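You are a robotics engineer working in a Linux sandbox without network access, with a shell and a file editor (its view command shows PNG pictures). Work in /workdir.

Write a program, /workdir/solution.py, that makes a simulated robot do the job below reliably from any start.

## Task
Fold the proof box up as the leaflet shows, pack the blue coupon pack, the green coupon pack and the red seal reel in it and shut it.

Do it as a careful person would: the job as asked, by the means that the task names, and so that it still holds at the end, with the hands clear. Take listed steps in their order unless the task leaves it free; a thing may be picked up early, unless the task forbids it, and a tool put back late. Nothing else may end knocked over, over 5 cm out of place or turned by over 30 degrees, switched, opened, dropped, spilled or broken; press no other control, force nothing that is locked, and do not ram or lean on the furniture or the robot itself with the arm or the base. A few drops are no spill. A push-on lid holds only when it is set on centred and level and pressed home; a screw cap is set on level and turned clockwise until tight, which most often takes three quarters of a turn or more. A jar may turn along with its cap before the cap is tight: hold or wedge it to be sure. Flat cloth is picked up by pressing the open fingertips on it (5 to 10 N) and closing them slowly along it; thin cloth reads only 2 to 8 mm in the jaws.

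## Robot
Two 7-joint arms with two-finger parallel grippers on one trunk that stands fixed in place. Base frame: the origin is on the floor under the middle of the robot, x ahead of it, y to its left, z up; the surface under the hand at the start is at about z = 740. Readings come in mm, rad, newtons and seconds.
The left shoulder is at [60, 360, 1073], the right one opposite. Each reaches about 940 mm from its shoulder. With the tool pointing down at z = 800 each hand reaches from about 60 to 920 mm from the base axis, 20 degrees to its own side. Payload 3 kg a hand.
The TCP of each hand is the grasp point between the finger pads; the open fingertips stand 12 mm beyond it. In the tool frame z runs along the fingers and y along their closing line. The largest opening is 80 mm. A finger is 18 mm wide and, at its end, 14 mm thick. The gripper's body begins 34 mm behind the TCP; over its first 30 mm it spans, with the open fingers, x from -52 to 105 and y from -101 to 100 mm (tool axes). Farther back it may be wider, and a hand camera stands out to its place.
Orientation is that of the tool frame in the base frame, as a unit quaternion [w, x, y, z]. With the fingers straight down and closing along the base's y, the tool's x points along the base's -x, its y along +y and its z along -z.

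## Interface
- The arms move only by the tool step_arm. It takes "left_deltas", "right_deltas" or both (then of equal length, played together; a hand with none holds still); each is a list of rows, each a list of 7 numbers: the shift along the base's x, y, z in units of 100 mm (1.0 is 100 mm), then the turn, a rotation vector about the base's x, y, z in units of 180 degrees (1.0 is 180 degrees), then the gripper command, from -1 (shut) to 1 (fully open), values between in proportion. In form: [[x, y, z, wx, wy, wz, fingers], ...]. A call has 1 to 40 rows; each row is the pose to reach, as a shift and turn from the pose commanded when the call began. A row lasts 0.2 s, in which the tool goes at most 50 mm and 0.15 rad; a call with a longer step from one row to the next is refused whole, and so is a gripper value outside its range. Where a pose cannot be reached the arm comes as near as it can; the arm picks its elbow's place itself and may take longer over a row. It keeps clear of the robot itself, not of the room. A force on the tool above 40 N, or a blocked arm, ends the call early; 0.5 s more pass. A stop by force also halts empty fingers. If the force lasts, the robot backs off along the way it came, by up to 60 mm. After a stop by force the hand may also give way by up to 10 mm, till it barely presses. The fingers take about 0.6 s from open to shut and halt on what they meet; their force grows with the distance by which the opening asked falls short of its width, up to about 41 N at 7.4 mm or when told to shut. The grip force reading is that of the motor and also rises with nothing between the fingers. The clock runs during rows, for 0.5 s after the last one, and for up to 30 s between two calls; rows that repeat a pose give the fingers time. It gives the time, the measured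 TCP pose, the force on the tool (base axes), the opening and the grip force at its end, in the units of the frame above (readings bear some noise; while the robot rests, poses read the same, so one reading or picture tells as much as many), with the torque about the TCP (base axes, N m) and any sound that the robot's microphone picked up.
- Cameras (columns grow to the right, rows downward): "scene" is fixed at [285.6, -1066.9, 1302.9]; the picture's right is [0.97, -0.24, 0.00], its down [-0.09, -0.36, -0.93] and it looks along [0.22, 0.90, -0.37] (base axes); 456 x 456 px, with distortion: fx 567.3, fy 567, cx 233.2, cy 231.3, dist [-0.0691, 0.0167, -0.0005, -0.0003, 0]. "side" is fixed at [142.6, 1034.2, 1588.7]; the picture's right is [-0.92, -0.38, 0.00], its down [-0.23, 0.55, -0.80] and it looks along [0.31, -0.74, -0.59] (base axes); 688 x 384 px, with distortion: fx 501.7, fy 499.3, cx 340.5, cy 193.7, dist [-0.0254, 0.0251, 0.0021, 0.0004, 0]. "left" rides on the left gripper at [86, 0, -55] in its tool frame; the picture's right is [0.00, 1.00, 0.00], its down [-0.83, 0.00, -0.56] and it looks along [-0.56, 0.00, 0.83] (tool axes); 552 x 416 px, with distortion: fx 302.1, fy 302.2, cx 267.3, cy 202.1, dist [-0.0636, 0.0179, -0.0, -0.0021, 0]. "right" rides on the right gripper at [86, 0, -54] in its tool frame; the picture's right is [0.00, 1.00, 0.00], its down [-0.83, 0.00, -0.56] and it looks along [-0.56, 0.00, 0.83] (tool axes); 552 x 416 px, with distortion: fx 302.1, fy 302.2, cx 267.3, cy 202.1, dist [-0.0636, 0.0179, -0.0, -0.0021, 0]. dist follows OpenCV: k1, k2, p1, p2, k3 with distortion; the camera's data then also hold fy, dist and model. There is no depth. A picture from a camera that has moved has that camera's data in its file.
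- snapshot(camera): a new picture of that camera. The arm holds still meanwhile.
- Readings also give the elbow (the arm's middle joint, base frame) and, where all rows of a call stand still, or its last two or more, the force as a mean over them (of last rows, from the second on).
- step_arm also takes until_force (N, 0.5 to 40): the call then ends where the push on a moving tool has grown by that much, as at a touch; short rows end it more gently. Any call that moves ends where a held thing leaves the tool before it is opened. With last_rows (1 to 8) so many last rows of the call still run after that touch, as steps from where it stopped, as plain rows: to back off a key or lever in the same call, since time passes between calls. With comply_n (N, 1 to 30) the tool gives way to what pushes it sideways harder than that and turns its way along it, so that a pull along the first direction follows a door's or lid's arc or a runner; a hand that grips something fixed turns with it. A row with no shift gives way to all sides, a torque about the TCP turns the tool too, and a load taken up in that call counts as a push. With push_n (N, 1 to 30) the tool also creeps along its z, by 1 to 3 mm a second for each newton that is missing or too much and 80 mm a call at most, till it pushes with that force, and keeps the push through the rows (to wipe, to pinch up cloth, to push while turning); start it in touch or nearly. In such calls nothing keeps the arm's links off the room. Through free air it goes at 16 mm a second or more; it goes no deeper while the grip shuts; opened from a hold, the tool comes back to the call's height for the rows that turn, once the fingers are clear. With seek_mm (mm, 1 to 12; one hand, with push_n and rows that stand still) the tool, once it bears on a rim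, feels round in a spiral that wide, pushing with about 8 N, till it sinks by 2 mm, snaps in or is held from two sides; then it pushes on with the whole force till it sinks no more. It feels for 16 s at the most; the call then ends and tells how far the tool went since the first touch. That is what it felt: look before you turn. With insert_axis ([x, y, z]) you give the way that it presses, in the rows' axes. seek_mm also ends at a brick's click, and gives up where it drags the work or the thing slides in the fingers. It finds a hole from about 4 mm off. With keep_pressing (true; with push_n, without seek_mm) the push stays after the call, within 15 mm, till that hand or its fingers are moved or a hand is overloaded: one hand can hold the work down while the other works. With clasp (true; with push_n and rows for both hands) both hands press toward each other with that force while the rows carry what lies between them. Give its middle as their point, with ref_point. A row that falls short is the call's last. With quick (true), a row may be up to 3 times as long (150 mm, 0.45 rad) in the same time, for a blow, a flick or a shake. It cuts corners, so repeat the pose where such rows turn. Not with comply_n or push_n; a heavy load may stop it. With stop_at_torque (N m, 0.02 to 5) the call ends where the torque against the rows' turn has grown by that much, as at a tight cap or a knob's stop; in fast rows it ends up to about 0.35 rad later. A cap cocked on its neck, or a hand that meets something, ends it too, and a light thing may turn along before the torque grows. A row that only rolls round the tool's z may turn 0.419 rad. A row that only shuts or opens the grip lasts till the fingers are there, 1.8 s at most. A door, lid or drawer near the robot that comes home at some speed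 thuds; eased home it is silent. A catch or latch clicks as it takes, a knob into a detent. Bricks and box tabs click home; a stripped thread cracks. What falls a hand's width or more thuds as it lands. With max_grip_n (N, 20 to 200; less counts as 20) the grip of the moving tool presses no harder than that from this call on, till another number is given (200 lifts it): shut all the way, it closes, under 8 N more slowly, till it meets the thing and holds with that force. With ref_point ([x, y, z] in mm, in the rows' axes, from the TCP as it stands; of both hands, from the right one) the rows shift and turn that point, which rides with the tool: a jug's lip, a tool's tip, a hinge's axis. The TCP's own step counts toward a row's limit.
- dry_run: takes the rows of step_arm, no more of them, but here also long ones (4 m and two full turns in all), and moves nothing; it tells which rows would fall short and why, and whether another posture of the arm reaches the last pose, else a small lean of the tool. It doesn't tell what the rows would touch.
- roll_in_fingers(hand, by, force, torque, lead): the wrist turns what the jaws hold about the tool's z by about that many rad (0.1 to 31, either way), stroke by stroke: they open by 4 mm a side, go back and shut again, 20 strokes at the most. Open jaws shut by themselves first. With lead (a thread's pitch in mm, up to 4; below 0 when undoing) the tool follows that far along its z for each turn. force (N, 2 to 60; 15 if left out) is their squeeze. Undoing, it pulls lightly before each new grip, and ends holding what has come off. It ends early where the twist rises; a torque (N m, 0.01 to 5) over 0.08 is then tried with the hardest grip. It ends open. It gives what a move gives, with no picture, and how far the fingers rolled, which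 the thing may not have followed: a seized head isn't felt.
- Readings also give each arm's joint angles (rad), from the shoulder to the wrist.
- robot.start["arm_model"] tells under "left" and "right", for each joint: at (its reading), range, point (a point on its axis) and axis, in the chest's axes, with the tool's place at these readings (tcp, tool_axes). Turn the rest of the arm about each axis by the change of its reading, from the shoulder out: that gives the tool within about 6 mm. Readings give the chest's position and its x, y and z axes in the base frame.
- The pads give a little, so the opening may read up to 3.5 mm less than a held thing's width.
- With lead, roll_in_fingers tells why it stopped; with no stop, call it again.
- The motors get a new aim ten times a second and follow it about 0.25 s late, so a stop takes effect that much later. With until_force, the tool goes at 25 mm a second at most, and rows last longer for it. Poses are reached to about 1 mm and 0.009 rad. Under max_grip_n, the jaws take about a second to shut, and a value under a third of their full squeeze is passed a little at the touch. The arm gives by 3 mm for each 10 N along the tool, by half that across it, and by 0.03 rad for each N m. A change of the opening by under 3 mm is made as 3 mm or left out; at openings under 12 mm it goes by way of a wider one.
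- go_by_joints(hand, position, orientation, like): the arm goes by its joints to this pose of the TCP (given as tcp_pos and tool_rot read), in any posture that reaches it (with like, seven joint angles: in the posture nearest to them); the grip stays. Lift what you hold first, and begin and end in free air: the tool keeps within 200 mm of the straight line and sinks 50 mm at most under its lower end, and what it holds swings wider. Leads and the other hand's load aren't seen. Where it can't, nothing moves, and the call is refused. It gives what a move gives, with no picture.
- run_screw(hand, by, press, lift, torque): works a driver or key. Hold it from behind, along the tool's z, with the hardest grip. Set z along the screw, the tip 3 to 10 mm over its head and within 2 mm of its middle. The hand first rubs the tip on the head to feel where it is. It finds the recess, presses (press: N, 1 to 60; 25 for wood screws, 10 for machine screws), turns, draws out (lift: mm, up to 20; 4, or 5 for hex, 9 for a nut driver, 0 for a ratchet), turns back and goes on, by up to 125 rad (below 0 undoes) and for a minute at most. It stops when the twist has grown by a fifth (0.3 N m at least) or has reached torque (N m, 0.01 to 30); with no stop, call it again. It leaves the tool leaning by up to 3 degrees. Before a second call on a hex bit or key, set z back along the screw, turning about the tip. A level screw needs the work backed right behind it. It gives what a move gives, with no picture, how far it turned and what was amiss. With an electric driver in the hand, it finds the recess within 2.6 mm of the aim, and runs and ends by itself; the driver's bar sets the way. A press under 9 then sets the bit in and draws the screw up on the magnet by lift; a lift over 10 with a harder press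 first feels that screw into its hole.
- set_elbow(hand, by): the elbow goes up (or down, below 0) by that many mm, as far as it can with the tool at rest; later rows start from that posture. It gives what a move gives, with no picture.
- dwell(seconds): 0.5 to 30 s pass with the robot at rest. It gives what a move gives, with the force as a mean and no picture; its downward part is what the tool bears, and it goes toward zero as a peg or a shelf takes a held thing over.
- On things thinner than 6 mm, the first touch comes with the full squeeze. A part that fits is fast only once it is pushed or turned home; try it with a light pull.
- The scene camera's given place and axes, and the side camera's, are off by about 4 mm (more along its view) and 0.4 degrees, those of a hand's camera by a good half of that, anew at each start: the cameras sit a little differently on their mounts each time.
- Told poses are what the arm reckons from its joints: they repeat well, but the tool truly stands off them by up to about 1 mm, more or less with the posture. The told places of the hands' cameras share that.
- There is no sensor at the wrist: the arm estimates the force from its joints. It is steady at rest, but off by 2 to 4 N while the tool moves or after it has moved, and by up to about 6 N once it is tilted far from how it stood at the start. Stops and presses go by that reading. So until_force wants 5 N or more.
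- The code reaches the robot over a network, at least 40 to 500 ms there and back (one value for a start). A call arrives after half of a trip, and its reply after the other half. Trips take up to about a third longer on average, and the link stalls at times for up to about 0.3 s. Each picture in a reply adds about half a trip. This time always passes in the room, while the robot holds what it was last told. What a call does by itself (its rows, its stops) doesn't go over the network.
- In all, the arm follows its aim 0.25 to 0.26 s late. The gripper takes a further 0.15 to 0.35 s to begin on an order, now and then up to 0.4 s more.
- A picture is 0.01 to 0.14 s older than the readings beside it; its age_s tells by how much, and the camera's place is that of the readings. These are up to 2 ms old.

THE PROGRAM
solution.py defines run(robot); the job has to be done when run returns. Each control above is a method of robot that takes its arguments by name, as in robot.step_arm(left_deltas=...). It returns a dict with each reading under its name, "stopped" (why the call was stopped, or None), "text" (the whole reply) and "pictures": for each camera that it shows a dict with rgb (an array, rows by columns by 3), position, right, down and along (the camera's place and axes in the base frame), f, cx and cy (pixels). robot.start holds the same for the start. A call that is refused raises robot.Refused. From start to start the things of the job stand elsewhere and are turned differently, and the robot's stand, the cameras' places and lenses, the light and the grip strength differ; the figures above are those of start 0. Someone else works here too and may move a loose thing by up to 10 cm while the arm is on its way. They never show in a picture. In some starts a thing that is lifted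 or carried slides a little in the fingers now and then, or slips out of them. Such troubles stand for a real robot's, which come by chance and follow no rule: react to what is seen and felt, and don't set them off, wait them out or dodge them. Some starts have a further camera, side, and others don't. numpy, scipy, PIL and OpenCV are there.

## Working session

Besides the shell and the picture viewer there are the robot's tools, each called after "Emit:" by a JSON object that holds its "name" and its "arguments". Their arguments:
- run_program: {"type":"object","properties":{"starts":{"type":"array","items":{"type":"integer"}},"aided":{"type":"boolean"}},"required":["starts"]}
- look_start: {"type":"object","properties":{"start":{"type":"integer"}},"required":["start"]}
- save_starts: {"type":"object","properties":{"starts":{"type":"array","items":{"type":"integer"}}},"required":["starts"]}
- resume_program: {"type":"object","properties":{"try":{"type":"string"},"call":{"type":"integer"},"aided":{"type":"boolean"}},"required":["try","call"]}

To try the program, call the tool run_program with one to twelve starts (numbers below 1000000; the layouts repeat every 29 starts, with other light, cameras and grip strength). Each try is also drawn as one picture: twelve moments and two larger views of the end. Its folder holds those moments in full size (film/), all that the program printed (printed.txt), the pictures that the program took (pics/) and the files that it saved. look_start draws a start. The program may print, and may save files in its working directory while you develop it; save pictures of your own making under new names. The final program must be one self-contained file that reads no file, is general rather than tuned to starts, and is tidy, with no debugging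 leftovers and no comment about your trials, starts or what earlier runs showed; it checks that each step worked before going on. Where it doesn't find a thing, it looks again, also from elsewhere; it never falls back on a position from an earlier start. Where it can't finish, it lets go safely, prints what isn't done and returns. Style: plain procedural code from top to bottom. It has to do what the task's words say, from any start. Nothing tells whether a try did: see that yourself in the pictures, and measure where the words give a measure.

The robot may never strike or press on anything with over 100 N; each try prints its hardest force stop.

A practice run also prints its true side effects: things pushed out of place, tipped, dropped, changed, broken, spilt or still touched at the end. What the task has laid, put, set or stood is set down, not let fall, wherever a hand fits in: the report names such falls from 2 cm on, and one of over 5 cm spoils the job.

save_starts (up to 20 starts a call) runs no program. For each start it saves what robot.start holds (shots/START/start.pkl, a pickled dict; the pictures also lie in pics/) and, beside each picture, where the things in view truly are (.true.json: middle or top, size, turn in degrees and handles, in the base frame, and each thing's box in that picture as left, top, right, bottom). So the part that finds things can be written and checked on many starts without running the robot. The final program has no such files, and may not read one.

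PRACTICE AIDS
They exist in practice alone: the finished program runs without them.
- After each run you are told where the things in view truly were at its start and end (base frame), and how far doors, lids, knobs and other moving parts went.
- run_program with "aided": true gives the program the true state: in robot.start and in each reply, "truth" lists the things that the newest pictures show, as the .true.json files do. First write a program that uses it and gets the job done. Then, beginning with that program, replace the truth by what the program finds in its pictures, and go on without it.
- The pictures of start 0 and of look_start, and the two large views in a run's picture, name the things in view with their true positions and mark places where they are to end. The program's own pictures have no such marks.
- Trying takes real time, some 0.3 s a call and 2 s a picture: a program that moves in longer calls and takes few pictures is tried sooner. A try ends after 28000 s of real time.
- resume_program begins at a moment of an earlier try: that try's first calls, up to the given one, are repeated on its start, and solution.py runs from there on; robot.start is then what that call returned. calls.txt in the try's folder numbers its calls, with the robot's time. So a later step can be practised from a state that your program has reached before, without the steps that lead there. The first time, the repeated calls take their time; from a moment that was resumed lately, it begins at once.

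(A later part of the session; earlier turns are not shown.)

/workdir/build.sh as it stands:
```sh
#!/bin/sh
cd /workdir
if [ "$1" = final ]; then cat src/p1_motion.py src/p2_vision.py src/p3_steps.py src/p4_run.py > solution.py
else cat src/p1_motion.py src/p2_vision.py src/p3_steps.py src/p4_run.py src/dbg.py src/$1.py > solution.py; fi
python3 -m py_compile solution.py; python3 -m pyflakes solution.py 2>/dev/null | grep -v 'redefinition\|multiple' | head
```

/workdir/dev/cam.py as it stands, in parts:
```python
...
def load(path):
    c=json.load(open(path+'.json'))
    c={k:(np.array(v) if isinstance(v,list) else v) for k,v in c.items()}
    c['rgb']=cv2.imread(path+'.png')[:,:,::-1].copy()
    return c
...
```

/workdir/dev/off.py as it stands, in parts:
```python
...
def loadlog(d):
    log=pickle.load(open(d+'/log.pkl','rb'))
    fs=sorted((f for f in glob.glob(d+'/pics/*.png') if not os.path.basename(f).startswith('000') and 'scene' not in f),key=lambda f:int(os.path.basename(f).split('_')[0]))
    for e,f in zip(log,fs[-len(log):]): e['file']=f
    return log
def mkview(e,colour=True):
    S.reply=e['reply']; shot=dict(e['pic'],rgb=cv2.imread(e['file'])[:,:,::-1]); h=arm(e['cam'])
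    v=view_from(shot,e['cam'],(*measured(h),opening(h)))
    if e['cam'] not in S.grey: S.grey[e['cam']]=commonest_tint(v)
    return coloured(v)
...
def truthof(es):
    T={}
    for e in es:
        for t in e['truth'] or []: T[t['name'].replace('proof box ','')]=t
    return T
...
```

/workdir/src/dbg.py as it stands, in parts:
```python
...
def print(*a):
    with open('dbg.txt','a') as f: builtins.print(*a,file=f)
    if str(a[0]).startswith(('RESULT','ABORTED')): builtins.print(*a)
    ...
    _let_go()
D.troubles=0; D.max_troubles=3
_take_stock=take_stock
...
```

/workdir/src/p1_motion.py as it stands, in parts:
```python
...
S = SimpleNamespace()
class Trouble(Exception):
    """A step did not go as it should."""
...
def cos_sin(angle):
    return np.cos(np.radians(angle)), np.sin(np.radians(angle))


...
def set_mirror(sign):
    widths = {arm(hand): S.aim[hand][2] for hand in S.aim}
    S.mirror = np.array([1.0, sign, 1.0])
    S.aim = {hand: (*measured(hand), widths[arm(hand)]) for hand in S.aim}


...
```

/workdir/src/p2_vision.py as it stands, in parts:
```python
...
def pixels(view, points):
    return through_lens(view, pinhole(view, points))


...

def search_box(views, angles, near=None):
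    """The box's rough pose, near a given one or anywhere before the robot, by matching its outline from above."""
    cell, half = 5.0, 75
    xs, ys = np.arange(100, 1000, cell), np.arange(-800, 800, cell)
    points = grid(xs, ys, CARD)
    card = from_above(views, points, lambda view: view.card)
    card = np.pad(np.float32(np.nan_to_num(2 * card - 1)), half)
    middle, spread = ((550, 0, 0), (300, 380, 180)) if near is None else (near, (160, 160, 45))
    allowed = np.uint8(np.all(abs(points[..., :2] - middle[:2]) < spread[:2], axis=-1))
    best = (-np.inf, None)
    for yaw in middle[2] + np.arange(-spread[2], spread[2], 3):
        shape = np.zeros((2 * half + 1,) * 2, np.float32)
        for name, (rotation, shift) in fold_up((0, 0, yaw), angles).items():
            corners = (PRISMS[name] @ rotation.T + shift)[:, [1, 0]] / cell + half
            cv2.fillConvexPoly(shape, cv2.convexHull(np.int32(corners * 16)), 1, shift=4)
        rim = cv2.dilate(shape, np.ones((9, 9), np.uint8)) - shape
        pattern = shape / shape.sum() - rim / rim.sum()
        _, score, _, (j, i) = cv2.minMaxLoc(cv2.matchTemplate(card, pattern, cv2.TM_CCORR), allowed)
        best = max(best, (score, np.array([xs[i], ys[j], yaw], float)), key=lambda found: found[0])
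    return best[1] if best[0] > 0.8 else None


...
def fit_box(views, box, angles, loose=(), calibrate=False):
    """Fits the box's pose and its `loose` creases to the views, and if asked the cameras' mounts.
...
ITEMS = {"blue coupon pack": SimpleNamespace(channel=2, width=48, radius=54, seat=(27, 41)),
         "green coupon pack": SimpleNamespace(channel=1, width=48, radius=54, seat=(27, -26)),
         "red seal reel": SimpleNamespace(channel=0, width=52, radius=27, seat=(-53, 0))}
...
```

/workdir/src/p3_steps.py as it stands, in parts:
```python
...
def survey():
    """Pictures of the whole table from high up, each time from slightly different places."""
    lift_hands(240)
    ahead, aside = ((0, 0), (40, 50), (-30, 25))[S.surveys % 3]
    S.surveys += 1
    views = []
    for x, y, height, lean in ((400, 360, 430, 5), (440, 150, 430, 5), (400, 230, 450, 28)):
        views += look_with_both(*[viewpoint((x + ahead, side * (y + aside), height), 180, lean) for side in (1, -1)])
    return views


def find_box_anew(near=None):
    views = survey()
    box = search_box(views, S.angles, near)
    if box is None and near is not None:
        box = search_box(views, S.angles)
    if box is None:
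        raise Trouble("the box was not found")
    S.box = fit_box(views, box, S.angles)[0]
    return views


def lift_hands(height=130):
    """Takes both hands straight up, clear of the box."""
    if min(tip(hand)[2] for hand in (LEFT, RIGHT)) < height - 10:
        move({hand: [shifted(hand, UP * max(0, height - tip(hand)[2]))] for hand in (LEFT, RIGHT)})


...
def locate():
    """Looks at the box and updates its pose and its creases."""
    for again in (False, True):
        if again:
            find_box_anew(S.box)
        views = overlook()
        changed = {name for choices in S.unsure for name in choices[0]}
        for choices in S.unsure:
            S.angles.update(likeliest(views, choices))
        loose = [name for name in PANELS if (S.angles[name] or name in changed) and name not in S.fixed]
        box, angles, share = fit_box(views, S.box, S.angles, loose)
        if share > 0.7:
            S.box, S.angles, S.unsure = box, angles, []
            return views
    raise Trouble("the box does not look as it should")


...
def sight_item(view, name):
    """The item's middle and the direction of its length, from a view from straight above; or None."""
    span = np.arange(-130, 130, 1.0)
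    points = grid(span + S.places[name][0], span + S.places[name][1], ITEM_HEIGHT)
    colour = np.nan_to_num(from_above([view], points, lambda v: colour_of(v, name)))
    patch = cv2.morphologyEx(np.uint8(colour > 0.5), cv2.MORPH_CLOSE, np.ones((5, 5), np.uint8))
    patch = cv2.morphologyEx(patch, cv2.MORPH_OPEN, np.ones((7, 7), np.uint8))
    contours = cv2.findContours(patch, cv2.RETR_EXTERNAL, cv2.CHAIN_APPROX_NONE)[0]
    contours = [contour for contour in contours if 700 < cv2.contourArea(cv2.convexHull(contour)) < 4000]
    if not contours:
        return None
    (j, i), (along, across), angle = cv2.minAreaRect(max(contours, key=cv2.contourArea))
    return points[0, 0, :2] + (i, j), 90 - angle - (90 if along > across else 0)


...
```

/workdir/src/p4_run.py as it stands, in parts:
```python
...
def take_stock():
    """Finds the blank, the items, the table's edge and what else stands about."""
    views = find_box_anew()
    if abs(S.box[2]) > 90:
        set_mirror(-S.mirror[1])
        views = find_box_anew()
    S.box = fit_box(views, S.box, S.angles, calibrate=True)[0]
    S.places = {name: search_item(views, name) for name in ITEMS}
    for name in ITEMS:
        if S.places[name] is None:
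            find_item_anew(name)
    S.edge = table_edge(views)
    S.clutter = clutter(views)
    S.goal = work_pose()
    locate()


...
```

View /workdir/dev/a.png

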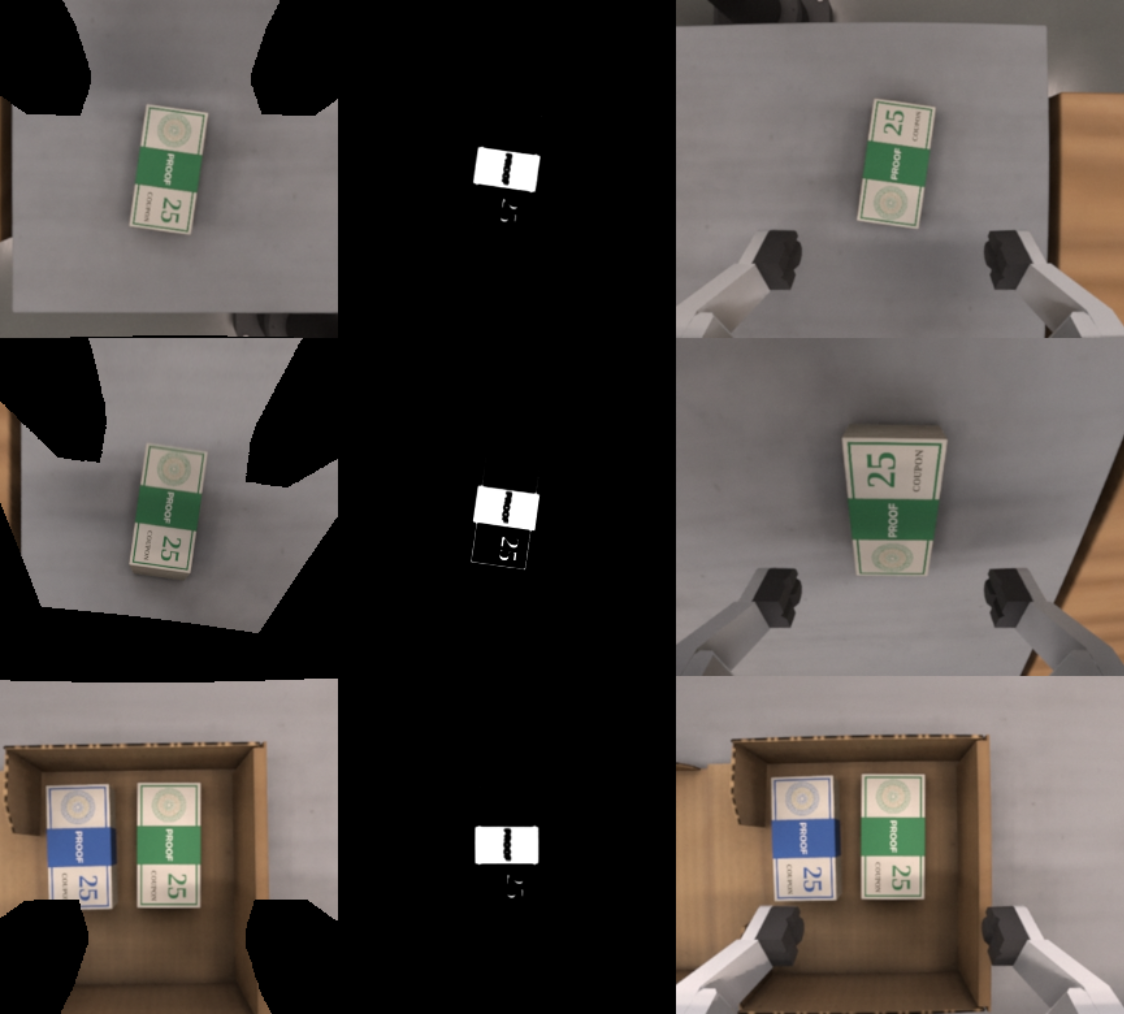

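```bash
cd /workdir && python3 - <<'EOF'
s=open('src/p3_steps.py').read()
old=s[s.index("    patch = cv2.morphologyEx(np.uint8(colour > 0.5)"):s.index("    contours = cv2.findContours(patch")]
s=s.replace(old,'''    patch = np.uint8(colour > 0.5)
    for operation, size in ((cv2.MORPH_CLOSE, 3), (cv2.MORPH_OPEN, 7), (cv2.MORPH_CLOSE, 15)):
        patch = cv2.morphologyEx(patch, operation, np.ones((size, size), np.uint8))
''')
a=s.index('def find_box_anew'); b=s.index('def lift_hands')
s=s[:a]+'''def find_box_anew(known=True):
    """Gives the box's pose and the views of the table; a box that was seen before cannot have turned far."""
    views = survey()
    searches = [((550, 0, S.box[2]), (300, 380, 60 if known else 180))]
    for middle, spread in [(S.box, (160, 160, 45))] * known + searches:
        box = search_box(views, S.angles, middle, spread)
        if box is not None:
            return fit_box(views, box, S.angles)[0], views
    raise Trouble("the box was not found")


'''+s[b:]
s=s.replace('''        if again:
            find_box_anew(S.box)
''','''        if again:
            S.box = find_box_anew()[0]
''')
s=s.replace('''    for again in (False, True):
        if again:
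            S.box''','''    last_seen = S.box
    for again in (False, True):
        if again:
            S.box''')
s=s.replace('''            return views
    raise Trouble("the box does not look as it should")''','''            return
    S.box = last_seen
    raise Trouble("the box does not look as it should")''')
open('src/p3_steps.py','w').write(s)
s=open('src/p2_vision.py').read()
s=s.replace('''def search_box(views, angles, near=None):
    """The box's rough pose, near a given one or anywhere before the robot, by matching its outline from above."""''','''def search_box(views, angles, middle, spread):
    """The box's rough pose within `spread` of `middle`, by matching its outline from above; or None."""''')
s=s.replace('''    middle, spread = ((550, 0, 0), (300, 380, 180)) if near is None else (near, (160, 160, 45))
''','')
open('src/p2_vision.py','w').write(s)
s=open('src/p4_run.py').read()
s=s.replace('''    views = find_box_anew()
    if abs(S.box[2]) > 90:
        set_mirror(-S.mirror[1])
        views = find_box_anew()
''','''    S.box, views = find_box_anew(known=False)
    if cos_sin(S.box[2])[0] < 0:
        set_mirror(-S.mirror[1])
        S.box, views = find_box_anew(known=False)
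    S.box[2] = (S.box[2] + 180) % 360 - 180
''')
open('src/p4_run.py','w').write(s)
EOF
grep -n "locate()" src/p*.py | grep -v "^\S*\s*locate()$"
cat > dev/si2.py <<'EOF'
exec(open('/workdir/dev/off.py').read())
for d in sys.argv[1:]:
    if not os.path.exists(d+'/states.pkl'): continue
    st=pickle.load(open(f'{d}/states.pkl','rb')); vars(S).update(st[max(st)]); log=loadlog(d); out=[]
    for e in log:
        if not e['who'].endswith(('pick','sight_closely')): continue
        v=mkview(e); T=truthof([e])
        for name in ITEMS:
            if name not in T: continue
            p=np.array(T[name]['centre'][:2])*S.mirror[:2]; px=pixels(v,[*p,21])
            if np.linalg.norm(px-(276,225))>75: continue
            S.places[name]=p+0.0; r=sight_item(v,name)
            out.append(name[0]+(' NONE' if r is None else '%.1f'%np.linalg.norm(r[0]-p)+('' if name[0]=='r' else '/%d'%((r[1]-T[name]['yaw']*S.mirror[1]+90)%180-90))))
    print(d,*out)
EOF
python3 dev/si2.py runs/066_* runs/074_* runs/065*
```

```text
src/p3_steps.py:50:def locate():
runs/066_start10 b0.3/-1 b1.2/0 g0.7/-1 g1.0/-2 g0.2/-1 g0.3/-1 b0.7/0 b0.8/-1 b2.0/0 g1.4/-1 g0.6/-1 g1.1/-1 r1.6 r0.4 r0.5
runs/066_start23 r1.1 r1.9
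runs/066_start27 r2.0 r3.0
runs/074_start12 b1.7/0 b1.4/0 b1.1/-1 g1.1/-1 g1.9/-1 g1.2/0 g1.7/-1 g1.1/-1 g1.3/0 g0.9/0 r2.2 r3.9 r2.1
runs/074_start18 r1.1 r0.8
runs/074_start23 r1.1 r1.9 b0.5/0 b1.1/1 b1.8/0 g1.0/1 g0.6/1 g1.0/1 r1.4 r1.9 r1.1
runs/074_start27 r3.0 r3.2 b1.1/0 b1.4/0 b1.1/-2 g1.0/0 g1.4/0 g0.5/0 g1.1/0 g3.5/0 g1.0/0 r3.0 r4.3 r3.2
runs/074_start3 r1.1 r2.7
runs/074_start4
runs/065_start22
```

```bash
cd /workdir && sed -i 's/D.troubles=0; D.max_troubles=3/D.troubles=0; D.max_troubles=4/' src/dbg.py && ./build.sh t2
```

```text
(no output)
```

Emit:
{"name": "run_program", "arguments": {"starts": [3,18,4,16,1,19,25,26,7,13], "aided": true}}

```text
start 3: the program ran to its end; ended at 814 s after 441 calls; force stops 0; side effects: none; picture: runs/091_start3/film.png
truly, at the start (base frame, mm): proof box middle [687.0, -70.0, 741.0], turned 11.0 degrees; blue coupon pack middle [582.0, 476.0, 750.0], turned 107.0 degrees; proof box inside top [687.0, -68.0, 743.0], turned 11.0 degrees; green coupon pack middle [789.0, 371.0, 750.0], turned 68.0 degrees; red seal reel middle [589.0, -322.0, 751.0], turned 131.0 degrees; proof box lid flap middle [627.0, 242.0, 741.0], turned to 0.0 degrees (shut 90.0, open 0.0); proof box left lid wing middle [542.0, 126.0, 741.0], turned to 0.0 degrees (shut 90.0, open 0.0); proof box lid middle [646.0, 142.0, 741.0], turned to 0.0 degrees (shut 90.0, open 0.0); proof box left side middle [573.0, -92.0, 741.0], turned to 0.0 degrees (shut 90.0, open 0.0); proof box left front ear middle [595.0, -202.0, 741.0], turned to -0.0 degrees (shut 90.0, open 0.0); proof box right lid wing middle [749.0, 165.0, 741.0], turned to 0.0 degrees (shut 90.0, open 0.0); proof box left back ear middle [553.0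, 16.0, 741.0], turned to 0.0 degrees (shut 90.0, open 0.0); proof box back wall middle [666.0, 39.0, 741.0], turned to -0.0 degrees (shut 90.0, open 0.0); proof box front wall middle [708.0, -179.0, 741.0], turned to -0.0 degrees (shut 90.0, open 0.0); proof box wall top middle [713.0, -206.0, 741.0], turned to -0.0 degrees (shut 90.0, open 0.0); proof box inner wall middle [718.0, -232.0, 741.0], turned to 0.0 degrees (shut 90.0, open 0.0)
truly, at the end (base frame, mm): proof box middle [581.0, -120.0, 741.0], turned 1.0 degrees; blue coupon pack middle [606.0, -77.0, 753.0], turned -178.0 degrees; proof box inside top [581.0, -118.0, 743.0], turned 1.0 degrees; green coupon pack middle [609.0, -146.0, 753.0], turned -179.0 degrees; red seal reel middle [528.0, -122.0, 754.0], turned 132.0 degrees; proof box wall top middle [582.0, -203.0, 790.0], turned to 90.4 degrees (shut 90.0, open 0.0); proof box lid middle [581.0, -113.0, 789.0], turned to 92.7 degrees (shut 90.0, open 0.0); proof box lid flap middle [582.0, -195.0, 770.0], turned to 86.9 degrees (shut 90.0, open 0.0); proof box inner wall middle [582.0, -200.0, 766.0], turned to 88.7 degrees (shut 90.0, open 0.0); proof box front wall middle [582.0, -207.0, 766.0], turned to 89.4 degrees (shut 90.0, open 0.0); proof box right front ear middle [645.0, -202.0, 766.0], turned to 89.6 degrees (shut 90.0, open 0.0); proof box left front ear middle [520.0, -204.0, 766.0], turned to 89.6 degrees (shut 90.0, open 0.0); proof box right lid wing middle [668.0, -114.0, 771.0], turned to 89.1 degrees (shut 90.0, open 0.0); proof box right side middle [672.0, -118.0, 766.0], turned to 89.2 degrees (shut 90.0, open 0.0); proof box left lid wing middle [493.0, -117.0, 771.0], turned to 88.4 degrees (shut 90.0, open 0.0);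 proof box left side middle [489.0, -122.0, 766.0], turned to 89.2 degrees (shut 90.0, open 0.0)
truly, parts that move: proof box lid flap turns from 90 (shut) to 0 (open) degrees: 0 at the start, 0 to 117.1 on the way, 86.9 at the end; proof box left lid wing turns from 90 (shut) to 0 (open) degrees: 0 at the start, 0 to 150.8 on the way, 88.4 at the end; proof box lid turns from 90 (shut) to 0 (open) degrees: 0 at the start, -0.2 to 92.7 on the way, 92.7 at the end; proof box left side turns from 90 (shut) to 0 (open) degrees: 0 at the start, 0 to 144.1 on the way, 89.2 at the end; proof box left front ear turns from 90 (shut) to 0 (open) degrees: -0 at the start, -22.5 to 143.1 on the way, 89.6 at the end; proof box right lid wing turns from 90 (shut) to 0 (open) degrees: 0 at the start, 0 to 152 on the way, 89.1 at the end; proof box left back ear turns from 90 (shut) to 0 (open) degrees: 0 at the start, -22.4 to 153.2 on the way, 89.4 at the end; proof box back wall turns from 90 (shut) to 0 (open) degrees: -0 at the start, -0.4 to 90.5 on the way, 87.3 at the end
RESULT None

start 18: the program ran to its end; ended at 849 s after 463 calls; force stops 1, the hardest at 40 N; side effects: none; picture: runs/091_start18/film.png
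truly, at the start (base frame, mm): proof box middle [629.0, -157.0, 741.0], turned -7.0 degrees; blue coupon pack middle [672.0, 329.0, 750.0], turned -96.0 degrees; proof box inside top [629.0, -155.0, 743.0], turned -7.0 degrees; green coupon pack middle [772.0, 292.0, 750.0], turned -128.0 degrees; red seal reel middle [763.0, -362.0, 751.0], turned -142.0 degrees; proof box left lid wing middle [552.0, 75.0, 741.0], turned to 0.0 degrees (shut 90.0, open 0.0); proof box lid flap middle [670.0, 158.0, 741.0], turned to 0.0 degrees (shut 90.0, open 0.0); proof box left front ear middle [500.0, -253.0, 741.0], turned to -0.0 degrees (shut 90.0, open 0.0); proof box lid middle [657.0, 58.0, 741.0], turned to 0.0 degrees (shut 90.0, open 0.0); proof box left side middle [514.0, -142.0, 741.0], turned to 0.0 degrees (shut 90.0, open 0.0); proof box front wall middle [615.0, -266.0, 741.0], turned to -0.0 degrees (shut 90.0, open 0.0); proof box wall top middle [611.0, -294.0, 741.0], turned to -0.0 degrees (shut 90.0, open 0.0); proof box inner wall middle [608.0, -320.0, 741.0], turned to 0.0 degrees (shut 90.0, open 0.0); proof box left back ear middle [528.0, -32.0, 741.0], turned to 0.0 degrees (shut 90.0, open 0.0); proof box back wall middle [643.0, -47.0, 741.0], turned to -0.0 degrees (shut 90.0, open 0.0); proof box right lid wing middle [762.0, 48.0, 741.0], turned to 0.0 degrees (shut 90.0, open 0.0)
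truly, at the end (base frame, mm): proof box middle [581.0, -112.0, 741.0], turned -1.0 degrees; blue coupon pack middle [608.0, -71.0, 753.0], turned -1.0 degrees; proof box inside top [581.0, -110.0, 743.0], turned -1.0 degrees; green coupon pack middle [608.0, -138.0, 753.0], turned 179.0 degrees; red seal reel middle [529.0, -111.0, 754.0], turned -142.0 degrees; proof box wall top middle [580.0, -195.0, 790.0], turned to 85.3 degrees (shut 90.0, open 0.0); proof box lid middle [581.0, -105.0, 790.0], turned to 92.4 degrees (shut 90.0, open 0.0); proof box lid flap middle [580.0, -187.0, 770.0], turned to 87.0 degrees (shut 90.0, open 0.0); proof box inner wall middle [580.0, -192.0, 766.0], turned to 94.0 degrees (shut 90.0, open 0.0); proof box front wall middle [579.0, -199.0, 766.0], turned to 89.4 degrees (shut 90.0, open 0.0); proof box right front ear middle [642.0, -196.0, 766.0], turned to 89.6 degrees (shut 90.0, open 0.0); proof box right lid wing middle [669.0, -109.0, 771.0], turned to 88.8 degrees (shut 90.0, open 0.0); proof box right side middle [673.0, -113.0, 766.0], turned to 89.2 degrees (shut 90.0, open 0.0); proof box left front ear middle [517.0, -194.0, 766.0], turned to 89.6 degrees (shut 90.0, open 0.0); proof box left lid wing middle [494.0, -106.0, 771.0], turned to 88.6 degrees (shut 90.0, open 0.0); proof box left side middle [489.0, -110.0, 766.0], turned to 89.2 degrees (shut 90.0, open 0.0)
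truly, parts that move: proof box left lid wing turns from 90 (shut) to 0 (open) degrees: 0 at the start, 0 to 151.5 on the way, 88.6 at the end; proof box lid flap turns from 90 (shut) to 0 (open) degrees: 0 at the start, 0 to 117 on the way, 87 at the end; proof box left front ear turns from 90 (shut) to 0 (open) degrees: -0 at the start, -21.9 to 143.9 on the way, 89.6 at the end; proof box lid turns from 90 (shut) to 0 (open) degrees: 0 at the start, -0.1 to 92.5 on the way, 92.4 at the end; proof box left side turns from 90 (shut) to 0 (open) degrees: 0 at the start, 0 to 143.9 on the way, 89.2 at the end; proof box front wall turns from 90 (shut) to 0 (open) degrees: -0 at the start, -0 to 91.3 on the way, 89.4 at the end; proof box wall top turns from 90 (shut) to 0 (open) degrees: -0 at the start, -0 to 97.6 on the way, 85.3 at the end; proof box inner wall turns from 90 (shut) to 0 (open) degrees: 0 at the start, 0 to 108.3 on the way, 94 at the end
RESULT None

start 4: the program ran to its end; ended at 942 s after 494 calls; force stops 3, the hardest at 58 N; side effects: none; picture: runs/091_start4/film.png
truly, at the start (base frame, mm): proof box middle [588.0, -153.0, 741.0], turned 26.0 degrees; blue coupon pack middle [544.0, 230.0, 750.0], turned -22.0 degrees; proof box inside top [588.0, -151.0, 743.0], turned 26.0 degrees; green coupon pack middle [838.0, 262.0, 750.0], turned 137.0 degrees; red seal reel middle [554.0, -556.0, 751.0], turned 60.0 degrees; proof box left front ear middle [535.0, -305.0, 741.0], turned to -0.0 degrees (shut 90.0, open 0.0); proof box wall top middle [650.0, -277.0, 741.0], turned to -0.0 degrees (shut 90.0, open 0.0); proof box front wall middle [637.0, -252.0, 741.0], turned to -0.0 degrees (shut 90.0,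 open 0.0); proof box inner wall middle [662.0, -301.0, 741.0], turned to -0.0 degrees (shut 90.0, open 0.0); proof box lid flap middle [447.0, 131.0, 741.0], turned to 0.0 degrees (shut 90.0, open 0.0); proof box left side middle [485.0, -204.0, 741.0], turned to 0.0 degrees (shut 90.0, open 0.0); proof box lid middle [492.0, 41.0, 741.0], turned to -0.0 degrees (shut 90.0, open 0.0); proof box right lid wing middle [586.0, 91.0, 741.0], turned to 0.0 degrees (shut 90.0, open 0.0); proof box left lid wing middle [396.0, -3.0, 741.0], turned to 0.0 degrees (shut 90.0, open 0.0); proof box right front ear middle [742.0, -202.0, 741.0], turned to -0.0 degrees (shut 90.0, open 0.0); proof box left back ear middle [436.0, -105.0, 741.0], turned to 0.0 degrees (shut 90.0, open 0.0)
truly, at the end (base frame, mm): proof box middle [582.0, -162.0, 741.0], turned 1.0 degrees; blue coupon pack middle [609.0, -120.0, 753.0], turned 0.0 degrees; proof box inside top [582.0, -161.0, 743.0], turned 1.0 degrees; green coupon pack middle [612.0, -186.0, 753.0], turned -180.0 degrees; red seal reel middle [527.0, -162.0, 754.0], turned 67.0 degrees; proof box lid flap middle [577.0, 92.0, 871.0], turned to 67.9 degrees (shut 90.0, open 0.0); proof box lid middle [578.0, 35.0, 801.0], turned to 30.2 degrees (shut 90.0, open 0.0); proof box right lid wing middle [665.0, 27.0, 817.0], turned to 89.7 degrees (shut 90.0, open 0.0); proof box left lid wing middle [491.0, 24.0, 817.0], turned to 89.4 degrees (shut 90.0, open 0.0); proof box wall top middle [583.0, -246.0, 789.0], turned to 91.4 degrees (shut 90.0, open 0.0); proof box inner wall middle [583.0, -242.0, 766.0], turned to 87.7 degrees (shut 90.0, open 0.0); proof box front wall middle [583.0, -249.0, 766.0], turned to 89.4 degrees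 (shut 90.0, open 0.0); proof box right front ear middle [645.0, -245.0, 765.0], turned to 89.6 degrees (shut 90.0, open 0.0); proof box left front ear middle [521.0, -247.0, 766.0], turned to 89.6 degrees (shut 90.0, open 0.0); proof box right side middle [673.0, -161.0, 766.0], turned to 90.1 degrees (shut 90.0, open 0.0); proof box left side middle [490.0, -164.0, 766.0], turned to 89.8 degrees (shut 90.0, open 0.0)
truly, parts that move: proof box left front ear turns from 90 (shut) to 0 (open) degrees: -0 at the start, -27.5 to 143.8 on the way, 89.6 at the end; proof box wall top turns from 90 (shut) to 0 (open) degrees: -0 at the start, -0 to 97.5 on the way, 91.4 at the end; proof box front wall turns from 90 (shut) to 0 (open) degrees: -0 at the start, -0 to 91.4 on the way, 89.4 at the end; proof box inner wall turns from 90 (shut) to 0 (open) degrees: -0 at the start, -0 to 106.4 on the way, 87.7 at the end; proof box lid flap turns from 90 (shut) to 0 (open) degrees: 0 at the start, 0 to 117.1 on the way, 67.9 at the end; proof box left side turns from 90 (shut) to 0 (open) degrees: 0 at the start, 0 to 146 on the way, 89.8 at the end; proof box lid turns from 90 (shut) to 0 (open) degrees: -0 at the start, -0.2 to 69.1 on the way, 30.2 at the end; proof box right lid wing turns from 90 (shut) to 0 (open) degrees: 0 at the start, 0 to 152 on the way, 89.7 at the end
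RESULT the lid is not shut

start 16: the program ran to its end; ended at 871 s after 481 calls; force stops 0; side effects: none; picture: runs/091_start16/film.png
truly, at the start (base frame, mm): proof box middle [607.0, -224.0, 741.0], turned -13.0 degrees; blue coupon pack middle [688.0, 258.0, 750.0], turned 54.0 degrees; proof box inside top [608.0, -222.0, 743.0], turned -13.0 degrees; green coupon pack middle [484.0, 260.0, 750.0], turned 62.0 degrees; red seal reel middle [408.0, -412.0, 751.0], turned -37.0 degrees; proof box left front ear middle [470.0, -308.0, 741.0], turned to -0.0 degrees (shut 90.0, open 0.0); proof box left side middle [495.0, -198.0, 741.0], turned to 0.0 degrees (shut 90.0, open 0.0); proof box lid flap middle [678.0, 86.0, 741.0], turned to 0.0 degrees (shut 90.0, open 0.0); proof box front wall middle [583.0, -332.0, 741.0], turned to -0.0 degrees (shut 90.0, open 0.0); proof box wall top middle [577.0, -358.0, 741.0], turned to -0.0 degrees (shut 90.0, open 0.0); proof box inner wall middle [571.0, -385.0, 741.0], turned to 0.0 degrees (shut 90.0, open 0.0); proof box lid middle [656.0, -13.0, 741.0], turned to 0.0 degrees (shut 90.0, open 0.0); proof box left lid wing middle [553.0, 14.0, 741.0], turned to 0.0 degrees (shut 90.0, open 0.0); proof box left back ear middle [519.0, -91.0, 741.0], turned to 0.0 degrees (shut 90.0, open 0.0); proof box right lid wing middle [759.0, -33.0, 741.0], turned to 0.0 degrees (shut 90.0, open 0.0); leaflet middle [882.0, -95.0, 873.0], turned -95.0 degrees
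truly, at the end (base frame, mm): proof box middle [512.0, -104.0, 741.0], turned -2.0 degrees; blue coupon pack middle [541.0, -62.0, 753.0], turned -1.0 degrees; proof box inside top [512.0, -103.0, 743.0], turned -2.0 degrees; green coupon pack middle [538.0, -132.0, 753.0], turned -1.0 degrees; red seal reel middle [458.0, -104.0, 754.0], turned -38.0 degrees; proof box wall top middle [510.0, -188.0, 790.0], turned to 89.2 degrees (shut 90.0, open 0.0); proof box lid middle [512.0, -97.0, 789.0], turned to 92.6 degrees (shut 90.0, open 0.0); proof box lid flap middle [510.0, -180.0, 770.0], turned to 86.9 degrees (shut 90.0, open 0.0); proof box inner wall middle [510.0, -184.0, 766.0], turned to 89.9 degrees (shut 90.0, open 0.0); proof box front wall middle [509.0, -191.0, 766.0], turned to 89.4 degrees (shut 90.0, open 0.0); proof box right front ear middle [572.0, -190.0, 766.0], turned to 89.6 degrees (shut 90.0, open 0.0); proof box right lid wing middle [599.0, -103.0, 771.0], turned to 89.0 degrees (shut 90.0, open 0.0); proof box left front ear middle [447.0, -186.0, 766.0], turned to 89.6 degrees (shut 90.0, open 0.0); proof box right side middle [604.0, -107.0, 766.0], turned to 89.2 degrees (shut 90.0, open 0.0); proof box left lid wing middle [424.0, -98.0, 771.0], turned to 88.9 degrees (shut 90.0, open 0.0); proof box left side middle [420.0, -102.0, 766.0], turned to 89.2 degrees (shut 90.0, open 0.0)
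truly, parts that move: proof box left front ear turns from 90 (shut) to 0 (open) degrees: -0 at the start, -24.9 to 144.8 on the way, 89.6 at the end; proof box left side turns from 90 (shut) to 0 (open) degrees: 0 at the start, 0 to 145 on the way, 89.2 at the end; proof box lid flap turns from 90 (shut) to 0 (open) degrees: 0 at the start, 0 to 118.8 on the way, 86.9 at the end; proof box front wall turns from 90 (shut) to 0 (open) degrees: -0 at the start, -0 to 91.2 on the way, 89.4 at the end; proof box wall top turns from 90 (shut) to 0 (open) degrees: -0 at the start, -0 to 97.2 on the way, 89.2 at the end; proof box inner wall turns from 90 (shut) to 0 (open) degrees: 0 at the start, 0 to 109.4 on the way, 89.9 at the end; proof box lid turns from 90 (shut) to 0 (open) degrees: 0 at the start, -0.1 to 92.6 on the way, 92.6 at the end; proof box left lid wing turns from 90 (shut) to 0 (open) degrees: 0 at the start, 0 to 151.9 on the way, 88.9 at the end
RESULT None

start 1: the program ran to its end; ended at 788 s after 466 calls; force stops 1, the hardest at 40 N; side effects: none; picture: runs/091_start1/film.png
truly, at the start (base frame, mm): proof box middle [389.0, 32.0, 741.0], turned 3.0 degrees; blue coupon pack middle [322.0, 469.0, 750.0], turned -134.0 degrees; proof box inside top [389.0, 34.0, 743.0], turned 3.0 degrees; green coupon pack middle [633.0, 329.0, 750.0], turned 9.0 degrees; red seal reel middle [572.0, -326.0, 751.0], turned 156.0 degrees; proof box right front ear middle [511.0, -74.0, 741.0], turned to -0.0 degrees (shut 90.0, open 0.0); proof box right lid wing middle [482.0, 257.0, 741.0], turned to 0.0 degrees (shut 90.0, open 0.0); proof box lid flap middle [372.0, 349.0, 741.0], turned to 0.0 degrees (shut 90.0, open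 0.0); leaflet middle [756.0, 55.0, 873.0], turned -99.0 degrees; proof box inner wall middle [398.0, -133.0, 741.0], turned to 0.0 degrees (shut 90.0, open 0.0); proof box wall top middle [397.0, -106.0, 741.0], turned to -0.0 degrees (shut 90.0, open 0.0); proof box lid middle [377.0, 248.0, 741.0], turned to 0.0 degrees (shut 90.0, open 0.0); proof box front wall middle [395.0, -78.0, 741.0], turned to -0.0 degrees (shut 90.0, open 0.0); proof box right side middle [505.0, 39.0, 741.0], turned to 0.0 degrees (shut 90.0, open 0.0); proof box right back ear middle [498.0, 149.0, 741.0], turned to 0.0 degrees (shut 90.0, open 0.0); proof box back wall middle [383.0, 143.0, 741.0], turned to -0.0 degrees (shut 90.0, open 0.0)
truly, at the end (base frame, mm): proof box middle [439.0, -114.0, 741.0], turned 0.0 degrees; blue coupon pack middle [322.0, 469.0, 750.0], turned -134.0 degrees; proof box inside top [439.0, -112.0, 743.0], turned 0.0 degrees; green coupon pack middle [633.0, 329.0, 750.0], turned 9.0 degrees; red seal reel middle [569.0, -396.0, 751.0], turned 157.0 degrees; proof box lid flap middle [437.0, 188.0, 780.0], turned to 69.8 degrees (shut 90.0, open 0.0); proof box wall top middle [439.0, -197.0, 790.0], turned to 89.6 degrees (shut 90.0, open 0.0); proof box front wall middle [439.0, -200.0, 766.0], turned to 89.4 degrees (shut 90.0, open 0.0); proof box inner wall middle [439.0, -193.0, 766.0], turned to 89.6 degrees (shut 90.0, open 0.0); proof box left front ear middle [376.0, -197.0, 766.0], turned to 89.6 degrees (shut 90.0, open 0.0); proof box right front ear middle [502.0, -197.0, 766.0], turned to 89.6 degrees (shut 90.0, open 0.0); proof box left lid wing middle [350.0, 103.0, 771.0], turned to 89.2 degrees (shut 90.0, open 0.0); layer plate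 middle [430.0, 835.0, 758.0], turned -90.0 degrees; proof box lid middle [438.0, 102.0, 752.0], turned to 4.6 degrees (shut 90.0, open 0.0); proof box left side middle [347.0, -114.0, 766.0], turned to 89.2 degrees (shut 90.0, open 0.0); proof box right side middle [530.0, -113.0, 766.0], turned to 89.2 degrees (shut 90.0, open 0.0)
truly, parts that move: proof box right front ear turns from 90 (shut) to 0 (open) degrees: -0 at the start, -23.7 to 144.6 on the way, 89.6 at the end; proof box right lid wing turns from 90 (shut) to 0 (open) degrees: 0 at the start, 0 to 152.4 on the way, 89.8 at the end; proof box lid flap turns from 90 (shut) to 0 (open) degrees: 0 at the start, 0 to 120.2 on the way, 69.8 at the end; proof box inner wall turns from 90 (shut) to 0 (open) degrees: 0 at the start, 0 to 109.2 on the way, 89.6 at the end; proof box wall top turns from 90 (shut) to 0 (open) degrees: -0 at the start, -0 to 97.4 on the way, 89.6 at the end; proof box lid turns from 90 (shut) to 0 (open) degrees: 0 at the start, -0.2 to 36.9 on the way, 4.6 at the end; proof box front wall turns from 90 (shut) to 0 (open) degrees: -0 at the start, -0 to 91.1 on the way, 89.4 at the end; proof box right side turns from 90 (shut) to 0 (open) degrees: 0 at the start, 0 to 144.6 on the way, 89.2 at the end
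ABORTED

start 19: the program ran to its end; ended at 813 s after 486 calls; force stops 3, the hardest at 50 N; side effects: none; picture: runs/091_start19/film.png
truly, at the start (base frame, mm): proof box middle [505.0, -220.0, 741.0], turned -15.0 degrees; blue coupon pack middle [445.0, 232.0, 750.0], turned -139.0 degrees; proof box inside top [505.0, -218.0, 743.0], turned -15.0 degrees; green coupon pack middle [603.0, 237.0, 750.0], turned -89.0 degrees; red seal reel middle [636.0, -512.0, 751.0], turned -44.0 degrees; leaflet middle [836.0, -39.0, 873.0], turned -93.0 degrees; proof box right front ear middle [586.0, -359.0, 741.0], turned to -0.0 degrees (shut 90.0, open 0.0); proof box lid flap middle [589.0, 86.0, 741.0], turned to 0.0 degrees (shut 90.0, open 0.0); proof box right side middle [616.0, -251.0, 741.0], turned to 0.0 degrees (shut 90.0, open 0.0); proof box front wall middle [475.0, -327.0, 741.0], turned to -0.0 degrees (shut 90.0, open 0.0); proof box wall top middle [468.0, -353.0, 741.0], turned to -0.0 degrees (shut 90.0, open 0.0); proof box inner wall middle [461.0, -379.0, 741.0], turned to 0.0 degrees (shut 90.0, open 0.0); proof box right lid wing middle [665.0, -37.0, 741.0], turned to 0.0 degrees (shut 90.0, open 0.0); proof box lid middle [562.0, -11.0, 741.0], turned to 0.0 degrees (shut 90.0, open 0.0); proof box right back ear middle [645.0, -144.0, 741.0], turned to 0.0 degrees (shut 90.0, open 0.0); proof box left front ear middle [363.0, -297.0, 741.0], turned to -0.0 degrees (shut 90.0, open 0.0)
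truly, at the end (base frame, mm): proof box middle [515.0, -131.0, 741.0], turned 0.0 degrees; blue coupon pack middle [541.0, -88.0, 753.0], turned -180.0 degrees; proof box inside top [515.0, -130.0, 743.0], turned 0.0 degrees; green coupon pack middle [543.0, -156.0, 753.0], turned 1.0 degrees; red seal reel middle [464.0, -132.0, 754.0], turned -44.0 degrees; proof box lid flap middle [516.0, 117.0, 880.0], turned to 70.7 degrees (shut 90.0, open 0.0); proof box lid middle [515.0, 63.0, 809.0], turned to 25.0 degrees (shut 90.0, open 0.0); proof box right lid wing middle [603.0, 53.0, 825.0], turned to 89.5 degrees (shut 90.0, open 0.0); proof box left lid wing middle [428.0, 53.0, 825.0], turned to 89.6 degrees (shut 90.0, open 0.0); proof box wall top middle [515.0, -215.0, 790.0], turned to 87.7 degrees (shut 90.0, open 0.0); proof box inner wall middle [515.0, -211.0, 766.0], turned to 91.4 degrees (shut 90.0, open 0.0); proof box front wall middle [515.0, -218.0, 766.0], turned to 89.4 degrees (shut 90.0, open 0.0); proof box right front ear middle [577.0, -215.0, 766.0], turned to 89.6 degrees (shut 90.0, open 0.0); proof box left front ear middle [453.0, -214.0, 766.0], turned to 89.6 degrees (shut 90.0, open 0.0); proof box right side middle [607.0, -131.0, 766.0], turned to 90.0 degrees (shut 90.0, open 0.0); proof box left side middle [423.0, -131.0, 766.0], turned to 89.9 degrees (shut 90.0, open 0.0)
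truly, parts that move: proof box right front ear turns from 90 (shut) to 0 (open) degrees: -0 at the start, -23.6 to 142.6 on the way, 89.6 at the end; proof box lid flap turns from 90 (shut) to 0 (open) degrees: 0 at the start, 0 to 121.9 on the way, 70.7 at the end; proof box right side turns from 90 (shut) to 0 (open) degrees: 0 at the start, 0 to 144.6 on the way, 90 at the end; proof box front wall turns from 90 (shut) to 0 (open) degrees: -0 at the start, -0 to 91.7 on the way, 89.4 at the end; proof box wall top turns from 90 (shut) to 0 (open) degrees: -0 at the start, -0 to 97 on the way, 87.7 at the end; proof box inner wall turns from 90 (shut) to 0 (open) degrees: 0 at the start, 0 to 108.2 on the way, 91.4 at the end; proof box right lid wing turns from 90 (shut) to 0 (open) degrees: 0 at the start, 0 to 152 on the way, 89.5 at the end; proof box lid turns from 90 (shut) to 0 (open) degrees: 0 at the start, -0.1 to 59.1 on the way, 25 at the end
RESULT the lid is not shut

start 25: the program ran to its end; ended at 724 s after 443 calls; force stops 1, the hardest at 40 N; side effects: none; picture: runs/091_start25/film.png
truly, at the start (base frame, mm): proof box middle [434.0, -100.0, 741.0], turned -10.0 degrees; blue coupon pack middle [366.0, 428.0, 750.0], turned -10.0 degrees; proof box inside top [435.0, -98.0, 743.0], turned -10.0 degrees; green coupon pack middle [599.0, 350.0, 750.0], turned -179.0 degrees; red seal reel middle [557.0, -405.0, 751.0], turned 161.0 degrees; proof box right side middle [548.0, -121.0, 741.0], turned to 0.0 degrees (shut 90.0, open 0.0); proof box right front ear middle [528.0, -231.0, 741.0], turned to -0.0 degrees (shut 90.0, open 0.0); leaflet middle [775.0, 12.0, 873.0], turned -83.0 degrees; proof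 box lid flap middle [490.0, 212.0, 741.0], turned to 0.0 degrees (shut 90.0, open 0.0); proof box right back ear middle [567.0, -12.0, 741.0], turned to 0.0 degrees (shut 90.0, open 0.0); proof box front wall middle [415.0, -209.0, 741.0], turned to -0.0 degrees (shut 90.0, open 0.0); proof box wall top middle [410.0, -236.0, 741.0], turned to -0.0 degrees (shut 90.0, open 0.0); proof box inner wall middle [405.0, -263.0, 741.0], turned to 0.0 degrees (shut 90.0, open 0.0); proof box right lid wing middle [577.0, 97.0, 741.0], turned to 0.0 degrees (shut 90.0, open 0.0); proof box back wall middle [454.0, 9.0, 741.0], turned to -0.0 degrees (shut 90.0, open 0.0); proof box lid middle [472.0, 113.0, 741.0], turned to 0.0 degrees (shut 90.0, open 0.0)
truly, at the end (base frame, mm): proof box middle [464.0, -119.0, 741.0], turned -1.0 degrees; blue coupon pack middle [491.0, -76.0, 753.0], turned -1.0 degrees; proof box inside top [464.0, -117.0, 743.0], turned -1.0 degrees; green coupon pack middle [491.0, -143.0, 753.0], turned 179.0 degrees; red seal reel middle [409.0, -117.0, 754.0], turned 159.0 degrees; proof box wall top middle [462.0, -202.0, 789.0], turned to 90.6 degrees (shut 90.0, open 0.0); proof box lid middle [464.0, -111.0, 789.0], turned to 92.7 degrees (shut 90.0, open 0.0); proof box lid flap middle [463.0, -194.0, 770.0], turned to 86.8 degrees (shut 90.0, open 0.0); proof box inner wall middle [463.0, -198.0, 766.0], turned to 88.5 degrees (shut 90.0, open 0.0); proof box front wall middle [462.0, -205.0, 766.0], turned to 89.4 degrees (shut 90.0, open 0.0); proof box right front ear middle [525.0, -203.0, 766.0], turned to 89.6 degrees (shut 90.0, open 0.0); proof box right lid wing middle [551.0, -116.0, 771.0], turned to 88.9 degrees (shut 90.0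, open 0.0); proof box left front ear middle [400.0, -201.0, 766.0], turned to 89.6 degrees (shut 90.0, open 0.0); proof box right side middle [556.0, -120.0, 766.0], turned to 89.2 degrees (shut 90.0, open 0.0); proof box left lid wing middle [376.0, -113.0, 771.0], turned to 88.3 degrees (shut 90.0, open 0.0); proof box left side middle [372.0, -117.0, 766.0], turned to 89.2 degrees (shut 90.0, open 0.0)
truly, parts that move: proof box right side turns from 90 (shut) to 0 (open) degrees: 0 at the start, 0 to 146.6 on the way, 89.2 at the end; proof box right front ear turns from 90 (shut) to 0 (open) degrees: -0 at the start, -27.9 to 142.7 on the way, 89.6 at the end; proof box lid flap turns from 90 (shut) to 0 (open) degrees: 0 at the start, 0 to 117.3 on the way, 86.8 at the end; proof box right back ear turns from 90 (shut) to 0 (open) degrees: 0 at the start, -27.9 to 153.6 on the way, 89.4 at the end; proof box front wall turns from 90 (shut) to 0 (open) degrees: -0 at the start, -0 to 91.6 on the way, 89.4 at the end; proof box wall top turns from 90 (shut) to 0 (open) degrees: -0 at the start, -0 to 97 on the way, 90.6 at the end; proof box inner wall turns from 90 (shut) to 0 (open) degrees: 0 at the start, 0 to 108.9 on the way, 88.5 at the end; proof box right lid wing turns from 90 (shut) to 0 (open) degrees: 0 at the start, 0 to 152.3 on the way, 88.9 at the end
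RESULT None

start 26: the program ran to its end; ended at 816 s after 504 calls; force stops 3, the hardest at 64 N; side effects: none; picture: runs/091_start26/film.png
truly, at the start (base frame, mm): proof box middle [654.0, -23.0, 741.0], turned 2.0 degrees; blue coupon pack middle [647.0, 390.0, 750.0], turned -117.0 degrees; proof box inside top [654.0, -22.0, 743.0], turned 2.0 degrees; green coupon pack middle [755.0, 368.0, 750.0], turned 123.0 degrees; red seal reel middle [597.0, -346.0, 751.0], turned 148.0 degrees; proof box left front ear middle [541.0, -139.0, 741.0], turned to -0.0 degrees (shut 90.0, open 0.0); proof box wall top middle [657.0, -162.0, 741.0], turned to -0.0 degrees (shut 90.0, open 0.0); proof box front wall middle [657.0, -134.0, 741.0], turned to -0.0 degrees (shut 90.0, open 0.0); proof box inner wall middle [658.0, -188.0, 741.0], turned to 0.0 degrees (shut 90.0, open 0.0); proof box left side middle [538.0, -26.0, 741.0], turned to 0.0 degrees (shut 90.0, open 0.0); proof box right front ear middle [772.0, -133.0, 741.0], turned to -0.0 degrees (shut 90.0, open 0.0); proof box lid flap middle [645.0, 294.0, 741.0], turned to 0.0 degrees (shut 90.0, open 0.0); proof box left lid wing middle [542.0, 193.0, 741.0], turned to 0.0 degrees (shut 90.0, open 0.0); proof box lid middle [648.0, 193.0, 741.0], turned to 0.0 degrees (shut 90.0, open 0.0); proof box right side middle [769.0, -20.0, 741.0], turned to 0.0 degrees (shut 90.0, open 0.0); proof box left back ear middle [536.0, 84.0, 741.0], turned to 0.0 degrees (shut 90.0, open 0.0)
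truly, at the end (base frame, mm): proof box middle [586.0, -173.0, 741.0], turned -1.0 degrees; blue coupon pack middle [617.0, -130.0, 753.0], turned -3.0 degrees; proof box inside top [586.0, -172.0, 743.0], turned -1.0 degrees; green coupon pack middle [616.0, -198.0, 753.0], turned 179.0 degrees; red seal reel middle [534.0, -170.0, 754.0], turned 155.0 degrees; proof box lid flap middle [591.0, 77.0, 875.0], turned to 69.7 degrees (shut 90.0, open 0.0); proof box lid middle [590.0, 22.0, 803.0], turned to 31.1 degrees (shut 90.0, open 0.0); proof box right lid wing middle [677.0, 11.0, 819.0], turned to 89.6 degrees (shut 90.0, open 0.0); proof box left lid wing middle [503.0, 14.0, 819.0], turned to 89.3 degrees (shut 90.0, open 0.0); proof box wall top middle [585.0, -257.0, 790.0], turned to 89.3 degrees (shut 90.0, open 0.0); proof box inner wall middle [585.0, -253.0, 766.0], turned to 89.8 degrees (shut 90.0, open 0.0); proof box front wall middle [585.0, -260.0, 766.0], turned to 89.4 degrees (shut 90.0, open 0.0); proof box right front ear middle [647.0, -258.0, 766.0], turned to 89.6 degrees (shut 90.0, open 0.0); proof box right side middle [678.0, -175.0, 766.0], turned to 89.3 degrees (shut 90.0, open 0.0); proof box left front ear middle [522.0, -256.0, 766.0], turned to 89.6 degrees (shut 90.0, open 0.0); proof box left side middle [495.0, -172.0, 766.0], turned to 89.4 degrees (shut 90.0, open 0.0)
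truly, parts that move: proof box left front ear turns from 90 (shut) to 0 (open) degrees: -0 at the start, -24.3 to 144.9 on the way, 89.6 at the end; proof box wall top turns from 90 (shut) to 0 (open) degrees: -0 at the start, -0 to 97.4 on the way, 89.3 at the end; proof box front wall turns from 90 (shut) to 0 (open) degrees: -0 at the start, -0 to 91.7 on the way, 89.4 at the end; proof box inner wall turns from 90 (shut) to 0 (open) degrees: 0 at the start, 0 to 104.2 on the way, 89.8 at the end; proof box left side turns from 90 (shut) to 0 (open) degrees: 0 at the start, 0 to 144.8 on the way, 89.4 at the end; proof box right front ear turns from 90 (shut) to 0 (open) degrees: -0 at the start, -25.9 to 143.2 on the way, 89.6 at the end; proof box lid flap turns from 90 (shut) to 0 (open) degrees: 0 at the start, 0 to 120.4 on the way, 69.7 at the end; proof box left lid wing turns from 90 (shut) to 0 (open) degrees: 0 at the start, 0 to 151.7 on the way, 89.3 at the end
RESULT the lid is not shut

start 7: the program ran to its end; ended at 796 s after 433 calls; force stops 0; side effects: none; picture: runs/091_start7/film.png
truly, at the start (base frame, mm): proof box middle [498.0, -153.0, 741.0], turned 30.0 degrees; blue coupon pack middle [459.0, 312.0, 750.0], turned 147.0 degrees; proof box inside top [497.0, -151.0, 743.0], turned 30.0 degrees; green coupon pack middle [710.0, 266.0, 750.0], turned -63.0 degrees; red seal reel middle [542.0, -433.0, 751.0], turned 127.0 degrees; proof box wall top middle [567.0, -273.0, 741.0], turned to -0.0 degrees (shut 90.0, open 0.0); proof box inner wall middle [580.0, -296.0, 741.0], turned to -0.0 degrees (shut 90.0, open 0.0); proof box front wall middle [553.0, -249.0, 741.0], turned to -0.0 degrees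 (shut 90.0, open 0.0); proof box right front ear middle [654.0, -193.0, 741.0], turned to -0.0 degrees (shut 90.0, open 0.0); proof box left front ear middle [453.0, -307.0, 741.0], turned to -0.0 degrees (shut 90.0, open 0.0); proof box right side middle [599.0, -95.0, 741.0], turned to 0.0 degrees (shut 90.0, open 0.0); proof box left side middle [398.0, -210.0, 741.0], turned to 0.0 degrees (shut 90.0, open 0.0); proof box right lid wing middle [481.0, 90.0, 741.0], turned to 0.0 degrees (shut 90.0, open 0.0); proof box right back ear middle [544.0, 0.0, 741.0], turned to 0.0 degrees (shut 90.0, open 0.0); proof box back wall middle [443.0, -56.0, 741.0], turned to -0.0 degrees (shut 90.0, open 0.0); leaflet middle [860.0, -110.0, 873.0], turned -84.0 degrees
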